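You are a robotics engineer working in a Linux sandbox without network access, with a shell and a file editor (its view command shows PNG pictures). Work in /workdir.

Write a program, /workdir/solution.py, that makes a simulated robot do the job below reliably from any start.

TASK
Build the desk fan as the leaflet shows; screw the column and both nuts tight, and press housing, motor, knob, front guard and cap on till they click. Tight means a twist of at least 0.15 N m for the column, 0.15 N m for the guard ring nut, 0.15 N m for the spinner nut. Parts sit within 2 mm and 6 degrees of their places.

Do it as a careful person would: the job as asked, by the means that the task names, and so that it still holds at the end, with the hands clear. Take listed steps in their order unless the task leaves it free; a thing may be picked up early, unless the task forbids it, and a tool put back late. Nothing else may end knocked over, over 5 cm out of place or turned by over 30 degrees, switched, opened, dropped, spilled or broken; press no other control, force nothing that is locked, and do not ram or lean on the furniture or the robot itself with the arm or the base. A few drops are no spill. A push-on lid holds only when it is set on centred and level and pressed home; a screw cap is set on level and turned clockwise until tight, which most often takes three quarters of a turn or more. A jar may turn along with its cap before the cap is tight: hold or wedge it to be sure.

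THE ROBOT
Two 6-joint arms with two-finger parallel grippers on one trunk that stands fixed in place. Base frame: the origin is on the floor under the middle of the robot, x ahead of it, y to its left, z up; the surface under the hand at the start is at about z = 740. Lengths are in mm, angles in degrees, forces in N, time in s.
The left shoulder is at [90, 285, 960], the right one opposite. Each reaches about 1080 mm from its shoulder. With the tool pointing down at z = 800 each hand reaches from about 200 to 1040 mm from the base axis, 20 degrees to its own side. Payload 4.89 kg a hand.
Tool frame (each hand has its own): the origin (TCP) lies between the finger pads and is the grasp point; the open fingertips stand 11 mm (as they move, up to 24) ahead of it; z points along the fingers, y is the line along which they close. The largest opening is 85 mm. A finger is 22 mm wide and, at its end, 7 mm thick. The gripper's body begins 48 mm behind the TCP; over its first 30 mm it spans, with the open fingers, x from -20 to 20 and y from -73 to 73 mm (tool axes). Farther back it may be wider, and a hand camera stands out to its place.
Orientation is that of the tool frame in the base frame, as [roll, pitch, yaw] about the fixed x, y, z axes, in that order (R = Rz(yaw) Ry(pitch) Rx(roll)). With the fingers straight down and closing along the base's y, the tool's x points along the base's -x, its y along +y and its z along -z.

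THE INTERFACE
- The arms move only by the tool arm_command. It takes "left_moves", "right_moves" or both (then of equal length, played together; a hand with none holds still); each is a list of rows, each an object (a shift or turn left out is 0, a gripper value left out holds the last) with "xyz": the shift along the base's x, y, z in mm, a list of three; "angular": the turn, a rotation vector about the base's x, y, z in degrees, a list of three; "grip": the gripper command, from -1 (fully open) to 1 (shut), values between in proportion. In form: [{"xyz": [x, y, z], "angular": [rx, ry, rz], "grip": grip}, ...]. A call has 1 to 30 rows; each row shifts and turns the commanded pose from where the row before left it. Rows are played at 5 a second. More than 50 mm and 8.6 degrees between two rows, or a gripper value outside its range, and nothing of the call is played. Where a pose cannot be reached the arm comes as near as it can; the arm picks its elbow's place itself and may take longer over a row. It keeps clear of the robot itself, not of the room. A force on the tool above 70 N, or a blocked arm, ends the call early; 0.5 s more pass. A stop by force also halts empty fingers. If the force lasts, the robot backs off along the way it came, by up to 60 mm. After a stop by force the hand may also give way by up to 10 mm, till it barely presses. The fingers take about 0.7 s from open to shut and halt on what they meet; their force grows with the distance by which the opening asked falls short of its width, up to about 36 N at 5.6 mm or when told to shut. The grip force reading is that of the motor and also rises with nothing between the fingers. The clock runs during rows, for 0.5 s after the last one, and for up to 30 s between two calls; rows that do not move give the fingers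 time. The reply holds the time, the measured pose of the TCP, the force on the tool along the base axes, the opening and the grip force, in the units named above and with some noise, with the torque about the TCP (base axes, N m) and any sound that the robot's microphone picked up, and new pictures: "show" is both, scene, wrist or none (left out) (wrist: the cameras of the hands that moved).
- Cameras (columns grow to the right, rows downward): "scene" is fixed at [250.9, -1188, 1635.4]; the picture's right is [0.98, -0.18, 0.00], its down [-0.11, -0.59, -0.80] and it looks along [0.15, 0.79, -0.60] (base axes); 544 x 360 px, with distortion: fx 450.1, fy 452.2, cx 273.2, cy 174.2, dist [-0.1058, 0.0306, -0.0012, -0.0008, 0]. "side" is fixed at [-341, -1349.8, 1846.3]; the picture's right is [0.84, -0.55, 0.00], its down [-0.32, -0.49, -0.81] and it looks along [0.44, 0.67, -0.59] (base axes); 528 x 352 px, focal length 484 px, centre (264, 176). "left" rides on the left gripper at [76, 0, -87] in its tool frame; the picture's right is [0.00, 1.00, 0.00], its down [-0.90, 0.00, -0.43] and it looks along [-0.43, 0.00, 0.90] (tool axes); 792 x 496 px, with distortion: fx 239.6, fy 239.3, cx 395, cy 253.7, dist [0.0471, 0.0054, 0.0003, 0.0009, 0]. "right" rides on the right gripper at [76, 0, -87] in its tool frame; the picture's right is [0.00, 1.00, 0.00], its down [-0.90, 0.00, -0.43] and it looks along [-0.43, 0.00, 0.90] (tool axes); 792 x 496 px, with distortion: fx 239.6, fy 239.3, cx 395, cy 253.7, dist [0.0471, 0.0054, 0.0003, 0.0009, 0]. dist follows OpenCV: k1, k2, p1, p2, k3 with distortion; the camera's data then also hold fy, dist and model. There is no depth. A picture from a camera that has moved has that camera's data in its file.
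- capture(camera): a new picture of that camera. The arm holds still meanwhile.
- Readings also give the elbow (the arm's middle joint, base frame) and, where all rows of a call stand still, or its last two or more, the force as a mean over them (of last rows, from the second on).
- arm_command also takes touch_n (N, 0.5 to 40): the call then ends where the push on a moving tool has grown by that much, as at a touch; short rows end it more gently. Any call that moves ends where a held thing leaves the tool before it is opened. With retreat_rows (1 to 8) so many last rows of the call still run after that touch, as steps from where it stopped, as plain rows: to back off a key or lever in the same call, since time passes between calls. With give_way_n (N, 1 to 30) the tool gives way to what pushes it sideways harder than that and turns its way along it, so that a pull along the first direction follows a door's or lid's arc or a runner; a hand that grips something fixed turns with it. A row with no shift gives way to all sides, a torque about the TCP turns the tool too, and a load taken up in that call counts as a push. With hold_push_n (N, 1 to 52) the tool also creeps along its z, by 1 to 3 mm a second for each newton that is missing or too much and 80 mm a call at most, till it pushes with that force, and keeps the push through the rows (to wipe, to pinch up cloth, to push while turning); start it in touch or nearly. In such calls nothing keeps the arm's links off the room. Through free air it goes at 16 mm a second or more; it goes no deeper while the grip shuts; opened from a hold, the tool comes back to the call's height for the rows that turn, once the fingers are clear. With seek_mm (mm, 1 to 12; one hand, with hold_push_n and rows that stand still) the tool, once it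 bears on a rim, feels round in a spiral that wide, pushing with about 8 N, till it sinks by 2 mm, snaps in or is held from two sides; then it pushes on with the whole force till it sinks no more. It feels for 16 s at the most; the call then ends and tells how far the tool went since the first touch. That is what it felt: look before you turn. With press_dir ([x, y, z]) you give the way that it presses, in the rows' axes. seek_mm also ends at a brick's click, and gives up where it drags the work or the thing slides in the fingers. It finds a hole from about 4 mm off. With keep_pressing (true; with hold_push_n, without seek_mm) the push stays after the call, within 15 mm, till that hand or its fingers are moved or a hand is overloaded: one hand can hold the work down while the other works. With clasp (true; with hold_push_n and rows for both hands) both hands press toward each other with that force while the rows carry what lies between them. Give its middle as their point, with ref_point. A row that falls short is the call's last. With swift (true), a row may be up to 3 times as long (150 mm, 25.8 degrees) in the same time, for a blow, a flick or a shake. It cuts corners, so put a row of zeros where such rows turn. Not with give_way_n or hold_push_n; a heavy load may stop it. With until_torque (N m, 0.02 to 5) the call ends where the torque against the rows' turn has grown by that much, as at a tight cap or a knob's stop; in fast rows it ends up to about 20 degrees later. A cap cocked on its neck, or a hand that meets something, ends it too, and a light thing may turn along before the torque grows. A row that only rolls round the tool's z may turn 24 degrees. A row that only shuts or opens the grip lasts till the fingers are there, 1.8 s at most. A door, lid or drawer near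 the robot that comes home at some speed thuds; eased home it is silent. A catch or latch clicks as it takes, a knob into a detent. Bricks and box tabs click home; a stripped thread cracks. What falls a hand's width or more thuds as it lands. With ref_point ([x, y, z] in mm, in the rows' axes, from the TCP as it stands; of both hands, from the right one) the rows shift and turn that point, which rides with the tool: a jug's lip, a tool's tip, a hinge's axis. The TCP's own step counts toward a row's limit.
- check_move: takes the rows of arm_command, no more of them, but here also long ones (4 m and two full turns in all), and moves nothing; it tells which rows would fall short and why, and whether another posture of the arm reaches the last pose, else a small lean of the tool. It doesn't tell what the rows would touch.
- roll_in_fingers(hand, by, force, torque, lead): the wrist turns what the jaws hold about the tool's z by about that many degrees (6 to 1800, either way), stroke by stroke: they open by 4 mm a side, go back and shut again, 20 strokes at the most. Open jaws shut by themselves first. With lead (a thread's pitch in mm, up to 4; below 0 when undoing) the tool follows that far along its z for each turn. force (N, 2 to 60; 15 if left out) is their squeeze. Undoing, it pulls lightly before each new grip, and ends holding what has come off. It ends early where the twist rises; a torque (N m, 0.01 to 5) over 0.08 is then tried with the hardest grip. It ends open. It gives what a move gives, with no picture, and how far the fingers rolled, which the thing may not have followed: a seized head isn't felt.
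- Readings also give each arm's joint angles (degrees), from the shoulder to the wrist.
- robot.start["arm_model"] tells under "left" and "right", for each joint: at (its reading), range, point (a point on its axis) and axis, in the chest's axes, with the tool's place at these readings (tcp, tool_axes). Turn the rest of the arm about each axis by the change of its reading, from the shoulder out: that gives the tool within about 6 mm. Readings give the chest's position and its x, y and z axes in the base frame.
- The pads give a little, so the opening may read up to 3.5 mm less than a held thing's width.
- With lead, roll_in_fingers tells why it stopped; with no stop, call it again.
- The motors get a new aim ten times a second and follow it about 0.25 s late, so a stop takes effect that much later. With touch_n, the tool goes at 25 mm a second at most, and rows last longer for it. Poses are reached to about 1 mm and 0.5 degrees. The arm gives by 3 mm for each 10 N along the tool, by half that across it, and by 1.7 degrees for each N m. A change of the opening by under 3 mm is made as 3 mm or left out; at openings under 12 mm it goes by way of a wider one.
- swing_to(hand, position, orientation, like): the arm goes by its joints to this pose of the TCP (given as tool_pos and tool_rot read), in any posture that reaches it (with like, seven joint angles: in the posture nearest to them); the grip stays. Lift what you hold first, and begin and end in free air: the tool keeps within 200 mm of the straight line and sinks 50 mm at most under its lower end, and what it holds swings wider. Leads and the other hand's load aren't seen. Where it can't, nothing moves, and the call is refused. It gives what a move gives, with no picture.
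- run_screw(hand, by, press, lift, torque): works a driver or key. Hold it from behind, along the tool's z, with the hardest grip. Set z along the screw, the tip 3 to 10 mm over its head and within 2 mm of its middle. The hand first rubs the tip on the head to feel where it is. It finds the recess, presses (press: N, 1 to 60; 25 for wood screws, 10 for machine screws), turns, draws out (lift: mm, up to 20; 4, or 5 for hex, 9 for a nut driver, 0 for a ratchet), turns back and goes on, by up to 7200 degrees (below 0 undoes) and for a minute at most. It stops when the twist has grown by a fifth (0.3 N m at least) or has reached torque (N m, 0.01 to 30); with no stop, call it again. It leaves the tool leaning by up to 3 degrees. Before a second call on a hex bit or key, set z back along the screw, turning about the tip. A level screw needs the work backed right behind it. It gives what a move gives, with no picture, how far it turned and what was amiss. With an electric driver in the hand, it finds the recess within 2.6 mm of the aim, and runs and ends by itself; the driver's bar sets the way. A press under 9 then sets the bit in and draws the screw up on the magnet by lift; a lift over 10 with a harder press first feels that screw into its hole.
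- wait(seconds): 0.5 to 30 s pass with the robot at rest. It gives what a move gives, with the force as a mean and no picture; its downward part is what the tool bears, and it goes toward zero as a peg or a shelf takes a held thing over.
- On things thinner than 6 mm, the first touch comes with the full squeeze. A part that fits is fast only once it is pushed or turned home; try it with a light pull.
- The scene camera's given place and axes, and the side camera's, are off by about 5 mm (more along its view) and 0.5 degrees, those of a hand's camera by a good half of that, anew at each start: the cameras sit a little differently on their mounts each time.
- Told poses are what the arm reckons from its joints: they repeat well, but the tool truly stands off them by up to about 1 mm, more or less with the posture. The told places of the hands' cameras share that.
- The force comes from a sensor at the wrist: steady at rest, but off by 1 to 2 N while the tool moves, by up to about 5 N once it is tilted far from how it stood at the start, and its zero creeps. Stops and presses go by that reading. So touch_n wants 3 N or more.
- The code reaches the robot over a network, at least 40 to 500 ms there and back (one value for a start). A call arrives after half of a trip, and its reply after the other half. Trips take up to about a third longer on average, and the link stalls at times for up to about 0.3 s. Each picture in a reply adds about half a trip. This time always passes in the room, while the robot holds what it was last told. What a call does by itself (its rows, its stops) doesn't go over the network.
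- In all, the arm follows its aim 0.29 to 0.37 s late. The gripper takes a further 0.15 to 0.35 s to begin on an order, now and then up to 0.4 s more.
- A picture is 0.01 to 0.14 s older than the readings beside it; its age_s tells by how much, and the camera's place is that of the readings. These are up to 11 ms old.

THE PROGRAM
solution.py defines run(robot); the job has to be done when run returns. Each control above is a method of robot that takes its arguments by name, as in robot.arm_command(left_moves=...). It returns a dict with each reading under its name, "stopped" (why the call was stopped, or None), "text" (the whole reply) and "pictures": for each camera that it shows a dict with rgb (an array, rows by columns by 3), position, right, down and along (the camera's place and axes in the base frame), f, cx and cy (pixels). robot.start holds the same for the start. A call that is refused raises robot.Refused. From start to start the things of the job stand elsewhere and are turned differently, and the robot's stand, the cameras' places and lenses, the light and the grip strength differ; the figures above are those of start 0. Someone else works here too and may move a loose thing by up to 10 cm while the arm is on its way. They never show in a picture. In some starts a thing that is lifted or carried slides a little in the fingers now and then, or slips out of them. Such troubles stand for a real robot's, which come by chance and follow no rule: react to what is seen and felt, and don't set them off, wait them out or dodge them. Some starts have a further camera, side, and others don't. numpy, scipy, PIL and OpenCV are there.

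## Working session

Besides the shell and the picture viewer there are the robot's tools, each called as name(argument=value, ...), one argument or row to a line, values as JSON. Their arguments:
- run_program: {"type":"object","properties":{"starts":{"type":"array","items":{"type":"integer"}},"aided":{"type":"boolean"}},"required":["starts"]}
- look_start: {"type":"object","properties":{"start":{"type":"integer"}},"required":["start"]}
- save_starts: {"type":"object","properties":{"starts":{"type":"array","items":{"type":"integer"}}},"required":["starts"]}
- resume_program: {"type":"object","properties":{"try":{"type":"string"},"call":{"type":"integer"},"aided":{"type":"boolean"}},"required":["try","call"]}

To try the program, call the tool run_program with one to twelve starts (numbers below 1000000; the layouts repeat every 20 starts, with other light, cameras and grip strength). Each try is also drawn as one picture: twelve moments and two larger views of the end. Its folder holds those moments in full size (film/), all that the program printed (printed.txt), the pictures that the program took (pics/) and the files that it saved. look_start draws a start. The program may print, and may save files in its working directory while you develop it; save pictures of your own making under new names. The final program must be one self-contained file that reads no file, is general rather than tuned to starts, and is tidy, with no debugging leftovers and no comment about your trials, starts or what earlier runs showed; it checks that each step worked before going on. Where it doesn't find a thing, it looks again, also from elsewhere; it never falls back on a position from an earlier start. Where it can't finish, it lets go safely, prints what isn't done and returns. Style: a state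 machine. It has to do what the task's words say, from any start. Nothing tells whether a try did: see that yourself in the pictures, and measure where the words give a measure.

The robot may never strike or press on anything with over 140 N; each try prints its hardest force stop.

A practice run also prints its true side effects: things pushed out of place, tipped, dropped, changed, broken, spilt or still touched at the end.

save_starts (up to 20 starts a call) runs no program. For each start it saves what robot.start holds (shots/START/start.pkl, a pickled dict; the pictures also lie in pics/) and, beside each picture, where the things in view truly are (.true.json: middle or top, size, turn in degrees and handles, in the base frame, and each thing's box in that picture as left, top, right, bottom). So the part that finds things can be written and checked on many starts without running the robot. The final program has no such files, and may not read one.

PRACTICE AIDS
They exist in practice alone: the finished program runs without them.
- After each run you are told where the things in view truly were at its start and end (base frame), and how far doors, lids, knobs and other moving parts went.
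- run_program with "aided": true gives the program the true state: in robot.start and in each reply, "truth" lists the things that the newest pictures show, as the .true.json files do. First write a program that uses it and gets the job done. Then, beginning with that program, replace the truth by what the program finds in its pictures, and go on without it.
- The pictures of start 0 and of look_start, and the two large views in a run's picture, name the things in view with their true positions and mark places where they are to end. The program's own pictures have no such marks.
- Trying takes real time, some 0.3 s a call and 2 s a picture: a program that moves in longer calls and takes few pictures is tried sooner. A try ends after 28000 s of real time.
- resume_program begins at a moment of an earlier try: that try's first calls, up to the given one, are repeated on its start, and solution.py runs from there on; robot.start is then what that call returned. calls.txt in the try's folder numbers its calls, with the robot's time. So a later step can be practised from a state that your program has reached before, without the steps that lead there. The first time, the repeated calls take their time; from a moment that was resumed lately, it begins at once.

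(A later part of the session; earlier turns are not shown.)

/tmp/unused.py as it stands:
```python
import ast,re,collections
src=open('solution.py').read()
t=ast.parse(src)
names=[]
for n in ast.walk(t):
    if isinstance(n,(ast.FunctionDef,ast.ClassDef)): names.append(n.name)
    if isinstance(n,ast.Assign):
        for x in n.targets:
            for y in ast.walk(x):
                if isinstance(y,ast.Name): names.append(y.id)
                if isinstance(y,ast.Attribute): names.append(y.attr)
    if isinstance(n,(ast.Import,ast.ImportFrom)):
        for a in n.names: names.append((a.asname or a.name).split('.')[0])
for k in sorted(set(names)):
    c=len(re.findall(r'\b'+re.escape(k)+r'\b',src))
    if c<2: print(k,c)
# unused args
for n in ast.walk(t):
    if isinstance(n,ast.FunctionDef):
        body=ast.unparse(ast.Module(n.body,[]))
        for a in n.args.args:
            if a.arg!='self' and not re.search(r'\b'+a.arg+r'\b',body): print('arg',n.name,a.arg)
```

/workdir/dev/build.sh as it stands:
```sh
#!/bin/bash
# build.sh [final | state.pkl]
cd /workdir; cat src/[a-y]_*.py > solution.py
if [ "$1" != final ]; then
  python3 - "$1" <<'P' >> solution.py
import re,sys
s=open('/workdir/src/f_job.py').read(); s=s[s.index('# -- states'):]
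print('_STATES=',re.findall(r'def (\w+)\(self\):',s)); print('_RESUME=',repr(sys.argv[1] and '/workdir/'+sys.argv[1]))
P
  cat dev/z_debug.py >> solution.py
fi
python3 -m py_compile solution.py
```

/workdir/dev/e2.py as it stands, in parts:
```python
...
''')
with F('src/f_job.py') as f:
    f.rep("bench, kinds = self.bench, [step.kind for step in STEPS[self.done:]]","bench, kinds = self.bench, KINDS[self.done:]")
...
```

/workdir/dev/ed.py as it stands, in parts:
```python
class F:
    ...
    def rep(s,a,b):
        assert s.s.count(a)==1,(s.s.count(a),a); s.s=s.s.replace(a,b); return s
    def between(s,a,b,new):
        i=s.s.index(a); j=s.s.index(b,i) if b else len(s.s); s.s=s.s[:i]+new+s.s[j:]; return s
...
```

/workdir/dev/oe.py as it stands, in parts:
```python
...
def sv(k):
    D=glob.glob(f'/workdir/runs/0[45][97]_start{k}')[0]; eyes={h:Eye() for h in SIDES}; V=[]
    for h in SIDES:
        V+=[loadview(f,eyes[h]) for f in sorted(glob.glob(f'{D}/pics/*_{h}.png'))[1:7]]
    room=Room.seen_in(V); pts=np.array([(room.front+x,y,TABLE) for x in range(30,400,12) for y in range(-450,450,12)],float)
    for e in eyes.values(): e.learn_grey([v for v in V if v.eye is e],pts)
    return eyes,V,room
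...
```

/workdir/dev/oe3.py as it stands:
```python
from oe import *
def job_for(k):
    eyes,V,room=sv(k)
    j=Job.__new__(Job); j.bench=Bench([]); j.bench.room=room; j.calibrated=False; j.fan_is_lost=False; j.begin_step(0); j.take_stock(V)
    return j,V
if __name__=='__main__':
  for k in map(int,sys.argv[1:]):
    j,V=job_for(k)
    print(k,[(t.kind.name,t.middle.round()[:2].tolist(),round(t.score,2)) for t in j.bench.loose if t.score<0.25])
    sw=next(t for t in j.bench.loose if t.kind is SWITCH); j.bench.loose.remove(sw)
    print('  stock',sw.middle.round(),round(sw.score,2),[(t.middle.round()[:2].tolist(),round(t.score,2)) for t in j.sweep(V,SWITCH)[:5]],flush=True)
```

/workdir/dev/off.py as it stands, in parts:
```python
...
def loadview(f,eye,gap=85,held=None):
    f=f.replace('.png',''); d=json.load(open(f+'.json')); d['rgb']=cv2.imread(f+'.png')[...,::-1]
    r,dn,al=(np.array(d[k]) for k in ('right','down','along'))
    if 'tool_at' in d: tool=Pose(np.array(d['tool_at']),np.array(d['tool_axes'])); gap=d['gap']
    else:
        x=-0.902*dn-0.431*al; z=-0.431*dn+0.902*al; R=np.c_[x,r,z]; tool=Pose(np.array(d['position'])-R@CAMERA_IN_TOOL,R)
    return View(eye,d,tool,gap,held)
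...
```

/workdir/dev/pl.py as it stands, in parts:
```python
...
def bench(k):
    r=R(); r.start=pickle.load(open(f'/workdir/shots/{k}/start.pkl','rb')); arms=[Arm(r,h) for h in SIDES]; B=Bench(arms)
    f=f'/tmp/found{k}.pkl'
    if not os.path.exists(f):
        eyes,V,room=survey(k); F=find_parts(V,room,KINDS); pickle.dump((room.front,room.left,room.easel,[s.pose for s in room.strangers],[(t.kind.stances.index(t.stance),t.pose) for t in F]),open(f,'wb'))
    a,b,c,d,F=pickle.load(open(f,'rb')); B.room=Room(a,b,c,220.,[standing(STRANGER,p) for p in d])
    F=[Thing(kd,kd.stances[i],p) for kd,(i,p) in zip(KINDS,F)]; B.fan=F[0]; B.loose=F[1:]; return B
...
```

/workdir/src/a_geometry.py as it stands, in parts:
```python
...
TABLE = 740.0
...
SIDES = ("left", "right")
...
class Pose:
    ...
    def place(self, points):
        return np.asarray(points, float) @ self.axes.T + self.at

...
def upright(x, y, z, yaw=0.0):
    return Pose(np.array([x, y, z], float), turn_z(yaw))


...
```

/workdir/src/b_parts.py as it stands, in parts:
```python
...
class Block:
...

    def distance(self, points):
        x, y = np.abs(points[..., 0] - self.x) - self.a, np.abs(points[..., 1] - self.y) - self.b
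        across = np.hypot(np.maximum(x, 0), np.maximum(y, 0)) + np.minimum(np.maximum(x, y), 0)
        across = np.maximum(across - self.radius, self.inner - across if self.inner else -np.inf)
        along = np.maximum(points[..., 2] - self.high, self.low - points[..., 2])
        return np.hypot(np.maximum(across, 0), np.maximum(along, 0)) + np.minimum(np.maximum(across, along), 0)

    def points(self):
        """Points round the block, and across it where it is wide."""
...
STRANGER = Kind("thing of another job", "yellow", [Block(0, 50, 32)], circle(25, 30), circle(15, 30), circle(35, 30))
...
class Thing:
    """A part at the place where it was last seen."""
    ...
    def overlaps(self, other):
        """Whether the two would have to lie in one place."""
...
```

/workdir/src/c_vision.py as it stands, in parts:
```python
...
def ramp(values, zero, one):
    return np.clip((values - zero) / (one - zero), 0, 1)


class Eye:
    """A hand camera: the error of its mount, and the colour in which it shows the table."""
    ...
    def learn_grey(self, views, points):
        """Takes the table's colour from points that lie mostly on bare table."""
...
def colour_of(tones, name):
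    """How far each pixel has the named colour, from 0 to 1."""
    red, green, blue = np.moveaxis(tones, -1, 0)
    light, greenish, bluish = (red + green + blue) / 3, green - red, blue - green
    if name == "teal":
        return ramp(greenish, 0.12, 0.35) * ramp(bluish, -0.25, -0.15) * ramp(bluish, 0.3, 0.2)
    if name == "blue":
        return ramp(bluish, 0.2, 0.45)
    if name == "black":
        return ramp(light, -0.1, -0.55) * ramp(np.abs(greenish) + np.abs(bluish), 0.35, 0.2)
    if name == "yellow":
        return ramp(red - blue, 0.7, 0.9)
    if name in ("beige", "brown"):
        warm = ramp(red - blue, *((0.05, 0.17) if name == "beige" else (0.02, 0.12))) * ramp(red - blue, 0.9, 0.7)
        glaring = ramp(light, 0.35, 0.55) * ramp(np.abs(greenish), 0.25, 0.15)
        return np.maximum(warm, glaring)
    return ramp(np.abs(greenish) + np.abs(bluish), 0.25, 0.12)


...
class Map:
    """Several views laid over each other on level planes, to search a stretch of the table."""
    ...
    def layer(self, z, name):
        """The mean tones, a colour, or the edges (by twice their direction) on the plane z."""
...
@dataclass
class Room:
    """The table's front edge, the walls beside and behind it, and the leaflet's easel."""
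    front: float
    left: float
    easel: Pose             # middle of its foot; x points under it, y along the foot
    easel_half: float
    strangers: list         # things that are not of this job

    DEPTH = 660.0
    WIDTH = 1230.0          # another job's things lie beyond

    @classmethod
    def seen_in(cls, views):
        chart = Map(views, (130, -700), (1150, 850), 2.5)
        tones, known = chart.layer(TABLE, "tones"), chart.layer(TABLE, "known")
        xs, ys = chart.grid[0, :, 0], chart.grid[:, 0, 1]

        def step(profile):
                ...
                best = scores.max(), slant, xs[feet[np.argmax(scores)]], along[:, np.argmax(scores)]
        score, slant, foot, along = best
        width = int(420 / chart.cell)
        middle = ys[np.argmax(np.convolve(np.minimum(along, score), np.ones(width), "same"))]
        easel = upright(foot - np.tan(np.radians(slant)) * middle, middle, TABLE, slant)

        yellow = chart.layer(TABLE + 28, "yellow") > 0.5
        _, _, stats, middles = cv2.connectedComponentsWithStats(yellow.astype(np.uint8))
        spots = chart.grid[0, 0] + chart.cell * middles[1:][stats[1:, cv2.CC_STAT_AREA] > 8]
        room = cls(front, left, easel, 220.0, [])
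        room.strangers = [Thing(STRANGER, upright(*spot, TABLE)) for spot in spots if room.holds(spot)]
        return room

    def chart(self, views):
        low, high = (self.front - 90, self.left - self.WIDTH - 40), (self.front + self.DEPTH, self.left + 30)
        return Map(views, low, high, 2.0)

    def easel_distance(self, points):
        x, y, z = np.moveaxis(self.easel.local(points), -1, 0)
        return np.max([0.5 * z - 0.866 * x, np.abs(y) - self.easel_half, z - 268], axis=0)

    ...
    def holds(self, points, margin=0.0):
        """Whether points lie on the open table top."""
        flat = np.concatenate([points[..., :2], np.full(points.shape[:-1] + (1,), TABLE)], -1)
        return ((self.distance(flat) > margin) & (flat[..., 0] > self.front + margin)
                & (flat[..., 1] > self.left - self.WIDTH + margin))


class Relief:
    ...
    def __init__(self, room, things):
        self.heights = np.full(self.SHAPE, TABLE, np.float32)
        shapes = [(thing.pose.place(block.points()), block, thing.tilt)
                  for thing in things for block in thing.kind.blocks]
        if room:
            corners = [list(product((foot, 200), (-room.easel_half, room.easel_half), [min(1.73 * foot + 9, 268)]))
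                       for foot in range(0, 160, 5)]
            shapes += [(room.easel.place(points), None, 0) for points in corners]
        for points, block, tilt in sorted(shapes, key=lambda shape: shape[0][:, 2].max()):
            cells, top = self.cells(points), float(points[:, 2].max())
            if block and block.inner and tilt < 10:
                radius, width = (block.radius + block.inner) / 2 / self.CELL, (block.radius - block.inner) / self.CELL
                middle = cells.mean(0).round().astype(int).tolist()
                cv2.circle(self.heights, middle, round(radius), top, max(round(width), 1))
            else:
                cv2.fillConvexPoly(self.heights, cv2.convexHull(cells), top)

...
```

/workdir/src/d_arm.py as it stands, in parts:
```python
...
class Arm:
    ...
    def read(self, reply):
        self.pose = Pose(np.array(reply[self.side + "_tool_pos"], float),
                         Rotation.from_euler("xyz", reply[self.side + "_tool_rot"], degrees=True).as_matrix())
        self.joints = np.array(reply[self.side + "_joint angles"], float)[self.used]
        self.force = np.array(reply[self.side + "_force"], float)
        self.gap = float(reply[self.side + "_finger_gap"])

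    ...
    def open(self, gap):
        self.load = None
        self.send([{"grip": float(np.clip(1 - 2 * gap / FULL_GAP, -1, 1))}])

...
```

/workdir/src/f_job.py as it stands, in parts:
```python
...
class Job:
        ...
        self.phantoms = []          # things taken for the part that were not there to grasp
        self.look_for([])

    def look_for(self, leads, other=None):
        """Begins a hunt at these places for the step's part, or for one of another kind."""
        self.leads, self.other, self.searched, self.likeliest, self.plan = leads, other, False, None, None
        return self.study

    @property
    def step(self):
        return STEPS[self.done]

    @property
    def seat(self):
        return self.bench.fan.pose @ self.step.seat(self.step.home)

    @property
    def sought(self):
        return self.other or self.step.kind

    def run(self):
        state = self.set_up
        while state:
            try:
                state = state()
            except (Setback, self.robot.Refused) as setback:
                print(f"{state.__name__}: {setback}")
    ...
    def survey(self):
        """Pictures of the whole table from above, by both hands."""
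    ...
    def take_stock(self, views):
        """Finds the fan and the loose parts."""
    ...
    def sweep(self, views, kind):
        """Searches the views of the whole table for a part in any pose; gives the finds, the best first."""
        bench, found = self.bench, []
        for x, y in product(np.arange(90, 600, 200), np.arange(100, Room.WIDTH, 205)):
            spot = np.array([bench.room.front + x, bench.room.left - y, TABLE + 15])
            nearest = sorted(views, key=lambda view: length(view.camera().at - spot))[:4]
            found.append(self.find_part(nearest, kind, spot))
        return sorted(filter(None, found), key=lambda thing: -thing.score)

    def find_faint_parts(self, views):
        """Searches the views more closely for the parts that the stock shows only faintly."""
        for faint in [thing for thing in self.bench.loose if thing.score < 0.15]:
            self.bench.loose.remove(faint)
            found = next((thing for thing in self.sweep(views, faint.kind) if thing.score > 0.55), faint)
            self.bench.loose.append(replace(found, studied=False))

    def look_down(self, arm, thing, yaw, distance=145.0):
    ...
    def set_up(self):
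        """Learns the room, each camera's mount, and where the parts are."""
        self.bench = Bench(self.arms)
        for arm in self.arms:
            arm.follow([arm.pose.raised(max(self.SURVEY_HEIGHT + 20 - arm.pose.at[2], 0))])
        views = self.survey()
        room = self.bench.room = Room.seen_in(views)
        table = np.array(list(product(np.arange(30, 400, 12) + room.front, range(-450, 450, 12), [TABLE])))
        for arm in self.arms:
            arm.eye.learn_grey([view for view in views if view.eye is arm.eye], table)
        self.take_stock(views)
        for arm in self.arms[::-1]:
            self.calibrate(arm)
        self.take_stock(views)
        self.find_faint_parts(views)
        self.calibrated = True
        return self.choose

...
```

```bash
cd /workdir/dev && grep -n "easel\|WIDTH" ../src/*.py | cut -c1-170; cat > e18.py <<'EOF'
from ed import F
import glob
room=[f for f in glob.glob('../src/*.py') if 'class Room' in open(f).read()][0][3:]
with F(room) as f:
    f.rep('''    """The table's front edge, the walls beside and behind it, and the leaflet's easel."""''',
          '''    """The table's front edge, the walls beside and behind it, the leaflet's easel, and another job's corner."""''')
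    f.rep('''    def distance(self, points):
        """Distance from the walls and the easel."""
        walls = np.minimum(self.left - points[..., 1], self.front + self.DEPTH - points[..., 0])
        return np.minimum(walls, self.easel_distance(points))
''','''    @property
    def corner(self):
        """Behind and to the right of this point the other job has its easel."""
        return np.array([self.front + 425, self.left - self.WIDTH + 20, TABLE])

    def distance(self, points):
        """Distance from the walls, the easel and the other job's corner."""
        x, y = points[..., 0], points[..., 1]
        return np.min([self.left - y, self.front + self.DEPTH - x, self.easel_distance(points),
                       np.maximum(self.corner[0] - x, y - self.corner[1])], axis=0)
''')
    f.rep('''            shapes += [(room.easel.place(points), None, 0) for points in corners]
''','''            shapes += [(room.easel.place(points), None, 0) for points in corners]
            shapes += [(room.corner + list(product((0, 300), (-500, 0), [400])), None, 0)]
''')
    f.rep('cv2.CC_STAT_AREA] > 8]','cv2.CC_STAT_AREA] > 2]')
with F('src/f_job.py') as f:
    f.rep('''        return sorted(filter(None, found), key=lambda thing: -thing.score)
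''','''        found = [thing for thing in found if thing and bench.room.distance(thing.centre) > 0]
        return sorted(found, key=lambda thing: -thing.score)
''')
    f.rep('''            found = next((thing for thing in self.sweep(views, faint.kind) if thing.score > 0.55), faint)
            self.bench.loose.append(replace(found, studied=False))
''','''            found = [faint] + [thing for thing in self.sweep(views, faint.kind) if thing.score > 0.55]
            best = max(found, key=lambda thing: thing.score + 0.2 * thing.overlaps(faint))
            self.bench.loose.append(replace(best, studied=False))
''')
EOF
cat ed.py; python3 e18.py; cat > oe4.py <<'EOF'
from oe import *
for k in range(200,220):
    eyes,V,room=sv(k); print(k,[(t.middle-(room.front,room.left,740)).round()[:2].tolist() for t in room.strangers])
for k in range(20):
    try: eyes,V,room=survey(k); print(k,[(t.middle-(room.front,room.left,740)).round()[:2].tolist() for t in room.strangers])
    except Exception as e: print(k,e)
EOF
python3 oe4.py; python3 oe3.py 215 200
```

```text
../src/c_vision.py:242:    """The table's front edge, the walls beside and behind it, and the leaflet's easel."""
../src/c_vision.py:245:    easel: Pose             # middle of its foot; x points under it, y along the foot
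../src/c_vision.py:246:    easel_half: float
../src/c_vision.py:250:    WIDTH = 1230.0          # another job's things lie beyond
../src/c_vision.py:286:        easel = upright(foot - np.tan(np.radians(slant)) * middle, middle, TABLE, slant)
../src/c_vision.py:291:        room = cls(front, left, easel, 220.0, [])
../src/c_vision.py:296:        low, high = (self.front - 90, self.left - self.WIDTH - 40), (self.front + self.DEPTH, self.left + 30)
../src/c_vision.py:299:    def easel_distance(self, points):
../src/c_vision.py:300:        x, y, z = np.moveaxis(self.easel.local(points), -1, 0)
../src/c_vision.py:301:        return np.max([0.5 * z - 0.866 * x, np.abs(y) - self.easel_half, z - 268], axis=0)
../src/c_vision.py:304:        """Distance from the walls and the easel."""
../src/c_vision.py:306:        return np.minimum(walls, self.easel_distance(points))
../src/c_vision.py:312:                & (flat[..., 1] > self.left - self.WIDTH + margin))
../src/c_vision.py:327:            corners = [list(product((foot, 200), (-room.easel_half, room.easel_half), [min(1.73 * foot + 9, 268)]))
../src/c_vision.py:329:            shapes += [(room.easel.place(points), None, 0) for points in corners]
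../src/f_job.py:163:        for x, y in product(np.arange(90, 600, 200), np.arange(100, Room.WIDTH, 205)):
class F:
    def __init__(s,p): s.p='/workdir/'+p; s.s=open(s.p).read()
    def rep(s,a,b):
        assert s.s.count(a)==1,(s.s.count(a),a); s.s=s.s.replace(a,b); return s
    def between(s,a,b,new):
        i=s.s.index(a); j=s.s.index(b,i) if b else len(s.s); s.s=s.s[:i]+new+s.s[j:]; return s
    def __enter__(s): return s
    def __exit__(s,t,*a):
        if t is None: open(s.p,'w').write(s.s)
200 [[246.0, -1172.0], [128.0, -1182.0]]
201 [[263.0, -1158.0], [149.0, -1168.0]]
202 [[266.0, -1162.0], [150.0, -1172.0]]
203 [[265.0, -1164.0], [147.0, -1175.0]]
204 [[266.0, -1155.0], [148.0, -1166.0]]
205 [[266.0, -1164.0], [152.0, -1176.0]]
206 [[265.0, -1164.0], [152.0, -1176.0]]
207 [[265.0, -1166.0], [151.0, -1179.0]]
208 [[266.0, -1167.0], [152.0, -1176.0]]
209 [[260.0, -1152.0], [147.0, -1163.0]]
210 [[263.0, -1162.0], [148.0, -1173.0]]
211 [[266.0, -1159.0], [153.0, -1171.0]]
212 [[272.0, -1168.0], [155.0, -1179.0]]
213 [[265.0, -1156.0], [153.0, -1167.0]]
214 [[264.0, -1155.0], [147.0, -1165.0]]
215 [[244.0, -1166.0], [125.0, -1176.0]]
216 [[266.0, -1168.0], [152.0, -1175.0]]
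217 [[268.0, -1166.0], [153.0, -1177.0]]
218 [[269.0, -1158.0], [151.0, -1169.0]]
219 [[267.0, -1161.0], [148.0, -1172.0]]
0 [[248.0, -1151.0], [130.0, -1162.0]]
1 [[267.0, -1170.0], [154.0, -1180.0]]
2 [[267.0, -1166.0], [151.0, -1177.0]]
3 [[270.0, -1166.0], [152.0, -1177.0]]
4 [[267.0, -1165.0], [151.0, -1177.0]]
5 [[266.0, -1163.0], [152.0, -1174.0]]
6 [[266.0, -1160.0], [152.0, -1172.0]]
7 [[263.0, -1161.0], [150.0, -1172.0]]
8 [[264.0, -1155.0], [151.0, -1163.0]]
9 [[265.0, -1160.0], [151.0, -1172.0]]
10 [[271.0, -1160.0], [156.0, -1172.0]]
11 [[267.0, -1154.0], [153.0, -1165.0]]
12 [[268.0, -1159.0], [151.0, -1170.0]]
13 [[266.0, -1161.0], [152.0, -1173.0]]
14 [[269.0, -1152.0], [151.0, -1162.0]]
15 [[247.0, -1154.0], [127.0, -1165.0]]
16 [[267.0, -1159.0], [152.0, -1168.0]]
17 [[266.0, -1169.0], [150.0, -1181.0]]
18 [[268.0, -1164.0], [151.0, -1174.0]]
19 [[270.0, -1163.0], [154.0, -1174.0]]
215 [('speed switch', [272.0, 362.0], 0.12)]
  stock [272. 362. 740.] 0.12 [([280.0, 359.0], np.float64(0.58)), ([589.0, 576.0], np.float64(0.35)), ([609.0, 577.0], np.float64(0.34)), ([723.0, 211.0], np.float64(0.33))]
200 [('speed switch', [346.0, 251.0], 0.22), ('motor', [294.0, -167.0], 0.1)]
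  stock [346. 251. 740.] 0.22 [([340.0, 248.0], np.float64(0.6)), ([619.0, 587.0], np.float64(0.41)), ([750.0, 230.0], np.float64(0.4)), ([759.0, 236.0], np.float64(0.39)), ([612.0, 588.0], np.float64(0.38))]
```

```bash
cd /workdir/dev && cat > oe5.py <<'EOF'
from oe import *
def chk(name,V):
    for v in V: v.eye=Eye()
    room=Room.seen_in(V); chart = Map(V, (130, -700), (1150, 850), 2.5)
    t=chart.layer(TABLE+28,'tones'); rb=t[...,0]-t[...,2]
    ok=room.holds(np.dstack([chart.grid,np.full(rb.shape,TABLE)]))&(chart.grid[...,1]>room.left-1110)
    print(name,len(room.strangers),'largest warm elsewhere',np.sort(rb[ok])[[-3,-9]].round(2),flush=True)
for D in sorted(glob.glob('/workdir/runs/04[48]_start*')):
    V=[]
    for h in SIDES: V+=[loadview(f,Eye()) for f in sorted(glob.glob(f'{D}/pics/*_{h}.png'))[1:7]]
    chk(D[-12:],V)
for k in range(200,220): chk(k,sv(k)[1])
EOF
python3 oe5.py
```

```text
/044_start45 2 largest warm elsewhere [0.2  0.19]
048_start119 2 largest warm elsewhere [0.25 0.24]
048_start125 2 largest warm elsewhere [0.4  0.36]
048_start130 2 largest warm elsewhere [0.3  0.26]
048_start135 2 largest warm elsewhere [0.44 0.3 ]
048_start149 2 largest warm elsewhere [0.19 0.17]
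048_start150 2 largest warm elsewhere [0.45 0.33]
048_start151 2 largest warm elsewhere [0.59 0.55]
048_start152 2 largest warm elsewhere [0.59 0.53]
048_start157 2 largest warm elsewhere [0.52 0.48]
048_start158 2 largest warm elsewhere [0.2 0.2]
200 2 largest warm elsewhere [0.32 0.27]
201 2 largest warm elsewhere [0.5  0.31]
202 2 largest warm elsewhere [0.42 0.3 ]
203 2 largest warm elsewhere [0.45 0.23]
204 2 largest warm elsewhere [0.47 0.36]
205 2 largest warm elsewhere [0.28 0.25]
206 2 largest warm elsewhere [0.46 0.44]
207 2 largest warm elsewhere [0.46 0.34]
208 2 largest warm elsewhere [0.27 0.22]
209 2 largest warm elsewhere [0.32 0.3 ]
210 2 largest warm elsewhere [0.37 0.33]
211 2 largest warm elsewhere [0.31 0.28]
212 2 largest warm elsewhere [0.45 0.32]
213 2 largest warm elsewhere [0.73 0.66]
214 2 largest warm elsewhere [0.47 0.37]
215 2 largest warm elsewhere [0.51 0.37]
216 2 largest warm elsewhere [0.62 0.45]
217 2 largest warm elsewhere [0.37 0.35]
218 2 largest warm elsewhere [0.18 0.17]
219 2 largest warm elsewhere [0.24 0.22]
```

```bash
cd /workdir/dev && cat > oe5.py <<'EOF'
from oe import *
def chk(name,V):
    eyes=[Eye(),Eye()]
    for i,v in enumerate(V): v.eye=eyes[i//6]
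    room=Room.seen_in(V); pts=np.array([(room.front+x,y,TABLE) for x in range(30,400,12) for y in range(-450,450,12)],float)
    for e in eyes: e.learn_grey([v for v in V if v.eye is e],pts)
    chart = room.chart(V)
    t=chart.layer(TABLE+28,'tones'); rb=t[...,0]-t[...,2]
    ok=room.holds(np.dstack([chart.grid,np.full(rb.shape,TABLE)]))&(chart.grid[...,1]>room.left-1110)
    sp=np.linalg.norm(chart.grid-(room.front+145,room.left-1172),axis=-1)<45
    k=np.argmax(rb*ok)
    print(name,'elsewhere',np.sort(rb[ok])[[-3,-9,-14]].round(2),(chart.grid.reshape(-1,2)[k]-(room.front,0)).round(),'spool',np.sort(rb[sp])[[-3,-9,-14]].round(2),flush=True)
for D in sorted(glob.glob('/workdir/runs/04[48]_start*')):
    V=[]
    for h in SIDES: V+=[loadview(f,Eye()) for f in sorted(glob.glob(f'{D}/pics/*_{h}.png'))[1:7]]
    chk(D[-12:],V)
for k in range(200,220): chk(k,sv(k)[1])
EOF
python3 oe5.py
```

```text
/044_start45 elsewhere [0.31 0.29 0.27] [330. 148.] spool [0.72 0.7  0.66]
048_start119 elsewhere [0.3  0.3  0.29] [ 136. -242.] spool [1.   0.97 0.95]
048_start125 elsewhere [0.34 0.32 0.3 ] [328. 152.] spool [1.12 1.07 1.03]
048_start130 elsewhere [0.33 0.3  0.29] [ 230. -124.] spool [1.12 1.09 1.04]
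048_start135 elsewhere [0.57 0.43 0.32] [ 100. -213.] spool [1.18 1.17 1.15]
048_start149 elsewhere [0.31 0.3  0.29] [306. 128.] spool [1.16 1.13 1.08]
048_start150 elsewhere [0.48 0.38 0.35] [ 230. -130.] spool [1.12 1.11 1.06]
048_start151 elsewhere [0.47 0.41 0.39] [334. 152.] spool [1.13 1.1  1.06]
048_start152 elsewhere [0.44 0.42 0.41] [328. 176.] spool [0.84 0.81 0.8 ]
048_start157 elsewhere [0.44 0.43 0.41] [266. 154.] spool [0.92 0.85 0.8 ]
048_start158 elsewhere [0.26 0.25 0.24] [ 150. -228.] spool [0.97 0.93 0.89]
200 elsewhere [0.36 0.28 0.27] [  38. -155.] spool [1.18 1.17 1.13]
201 elsewhere [0.52 0.45 0.35] [ 74. -98.] spool [1.06 1.02 0.99]
202 elsewhere [0.57 0.39 0.33] [  50. -224.] spool [1.11 1.09 1.05]
203 elsewhere [0.56 0.42 0.32] [  58. -164.] spool [0.95 0.91 0.86]
204 elsewhere [0.4  0.35 0.3 ] [ 220. -211.] spool [0.89 0.86 0.85]
205 elsewhere [0.32 0.3  0.29] [326. 114.] spool [1.01 0.99 0.95]
206 elsewhere [0.37 0.36 0.35] [284. 148.] spool [1.05 1.01 0.93]
207 elsewhere [0.47 0.37 0.33] [  98. -252.] spool [1.08 1.05 0.99]
208 elsewhere [0.4  0.31 0.3 ] [ 168. -166.] spool [1.13 1.09 1.04]
209 elsewhere [0.35 0.34 0.33] [304. 128.] spool [1.11 1.05 0.95]
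210 elsewhere [0.36 0.33 0.31] [ 228. -128.] spool [1.13 1.1  1.06]
211 elsewhere [0.37 0.35 0.34] [ 168. -237.] spool [1.13 1.11 1.06]
212 elsewhere [0.52 0.44 0.35] [ 114. -260.] spool [0.96 0.94 0.91]
213 elsewhere [0.63 0.53 0.49] [ 140. -242.] spool [1.07 1.03 0.97]
214 elsewhere [0.47 0.38 0.31] [  42. -160.] spool [0.88 0.85 0.8 ]
215 elsewhere [0.55 0.41 0.37] [  96. -210.] spool [1.14 1.14 1.09]
216 elsewhere [0.56 0.46 0.38] [ 60. -46.] spool [1.14 1.12 1.07]
217 elsewhere [0.31 0.3  0.29] [230. 160.] spool [1.06 1.04 1.01]
218 elsewhere [0.26 0.25 0.24] [302. 122.] spool [1.06 1.02 0.96]
219 elsewhere [0.29 0.27 0.26] [314. 140.] spool [0.91 0.87 0.86]
```

```bash
cd /workdir/dev && cat > e19.py <<'EOF'
from ed import F
with F('src/c_vision.py') as f:
    f.between('''        easel = upright(foot - np.tan''','''    def chart(self, views):''','''        return cls(front, left, upright(foot - np.tan(np.radians(slant)) * middle, middle, TABLE, slant), [])

    def note_strangers(self, views):
        """Finds the other job's rolls and spools on this side of the table by their yellow."""
        chart = self.chart(views)
        yellow = chart.layer(TABLE + 28, "yellow") > 0.5
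        _, _, stats, middles = cv2.connectedComponentsWithStats(yellow.astype(np.uint8))
        spots = chart.grid[0, 0] + chart.cell * middles[1:][stats[1:, cv2.CC_STAT_AREA] > 12]
        self.strangers = [Thing(STRANGER, upright(*spot, TABLE)) for spot in spots if self.holds(spot)]

''')
    f.rep('''    easel_half: float
''','')
    f.rep('''    DEPTH = 660.0
''','''    EASEL_HALF = 220.0
    DEPTH = 660.0
''')
    f.s=f.s.replace('.easel_half','.EASEL_HALF')
    f.rep('return ramp(red - blue, 0.7, 0.9)','return ramp(red - blue, 0.55, 0.75)')
with F('src/f_job.py') as f:
    f.rep('''table)
        self.take_stock(views)
''','''table)
        room.note_strangers(views)
        self.take_stock(views)
''')
EOF
python3 e19.py; grep -n "easel_half" *.py | cut -c1-100 | head; cat > oe4.py <<'EOF'
from oe import *
def chk(name,V):
    eyes=[Eye(),Eye()]
    for i,v in enumerate(V): v.eye=eyes[i//6]
    room=Room.seen_in(V); pts=np.array([(room.front+x,y,TABLE) for x in range(30,400,12) for y in range(-450,450,12)],float)
    for e in eyes: e.learn_grey([v for v in V if v.eye is e],pts)
    room.note_strangers(V)
    print(name,[(t.middle-(room.front,room.left,740)).round()[:2].tolist() for t in room.strangers],flush=True)
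for D in sorted(glob.glob('/workdir/runs/04[48]_start*')):
    V=[]
    for h in SIDES: V+=[loadview(f,Eye()) for f in sorted(glob.glob(f'{D}/pics/*_{h}.png'))[1:7]]
    chk(D[-12:],V)
for k in range(200,220): chk(k,sv(k)[1])
EOF
python3 oe4.py
```

```text
e19.py:14:    f.rep('''    easel_half: float
e19.py:20:    f.s=f.s.replace('.easel_half','.EASEL_HALF')
final_v1.py:698:    easel_half: float
final_v1.py:753:        return np.max([0.5 * z - 0.866 * x, np.abs(y) - self.easel_half, z - 268], a
final_v1.py:779:            corners = [list(product((foot, 200), (-room.easel_half, room.easel_half)
final_v2.py:699:    easel_half: float
final_v2.py:754:        return np.max([0.5 * z - 0.866 * x, np.abs(y) - self.easel_half, z - 268], a
final_v2.py:780:            corners = [list(product((foot, 200), (-room.easel_half, room.easel_half)
/044_start45 [[275.0, -1175.0], [153.0, -1170.0], [261.0, -1144.0]]
048_start119 [[267.0, -1163.0], [150.0, -1174.0]]
048_start125 [[263.0, -1164.0], [149.0, -1174.0]]
048_start130 [[267.0, -1163.0], [152.0, -1173.0]]
048_start135 [[245.0, -1161.0], [127.0, -1171.0]]
048_start149 [[261.0, -1153.0], [149.0, -1164.0]]
048_start150 [[265.0, -1164.0], [151.0, -1174.0]]
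048_start151 [[264.0, -1159.0], [150.0, -1170.0]]
048_start152 [[267.0, -1160.0], [151.0, -1172.0]]
048_start157 [[269.0, -1150.0], [154.0, -1160.0]]
048_start158 [[271.0, -1168.0], [155.0, -1178.0]]
200 [[247.0, -1172.0], [129.0, -1182.0]]
201 [[263.0, -1160.0], [149.0, -1168.0]]
202 [[266.0, -1162.0], [150.0, -1172.0]]
203 [[264.0, -1164.0], [147.0, -1175.0]]
204 [[265.0, -1155.0], [149.0, -1166.0]]
205 [[265.0, -1165.0], [151.0, -1176.0]]
206 [[265.0, -1165.0], [151.0, -1177.0]]
207 [[265.0, -1167.0], [151.0, -1178.0]]
208 [[265.0, -1168.0], [152.0, -1176.0]]
209 [[260.0, -1153.0], [147.0, -1163.0]]
210 [[263.0, -1162.0], [148.0, -1172.0]]
211 [[267.0, -1160.0], [153.0, -1171.0]]
212 [[272.0, -1169.0], [155.0, -1179.0]]
213 [[265.0, -1155.0], [153.0, -1167.0]]
214 [[264.0, -1155.0], [147.0, -1165.0]]
215 [[244.0, -1166.0], [126.0, -1176.0]]
216 [[266.0, -1168.0], [152.0, -1175.0]]
217 [[268.0, -1166.0], [154.0, -1177.0]]
218 [[267.0, -1159.0], [151.0, -1169.0]]
219 [[266.0, -1162.0], [149.0, -1172.0]]
```

```bash
cd /workdir && awk 'length>120' src/*.py; dev/build.sh final; python3 /tmp/unused.py; python3 -c "import ast;ast.parse(open('solution.py').read())"; cp solution.py dev/final_v3.py
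```

```text
__add__ 1
__getitem__ 1
__matmul__ 1
__post_init__ 1
```

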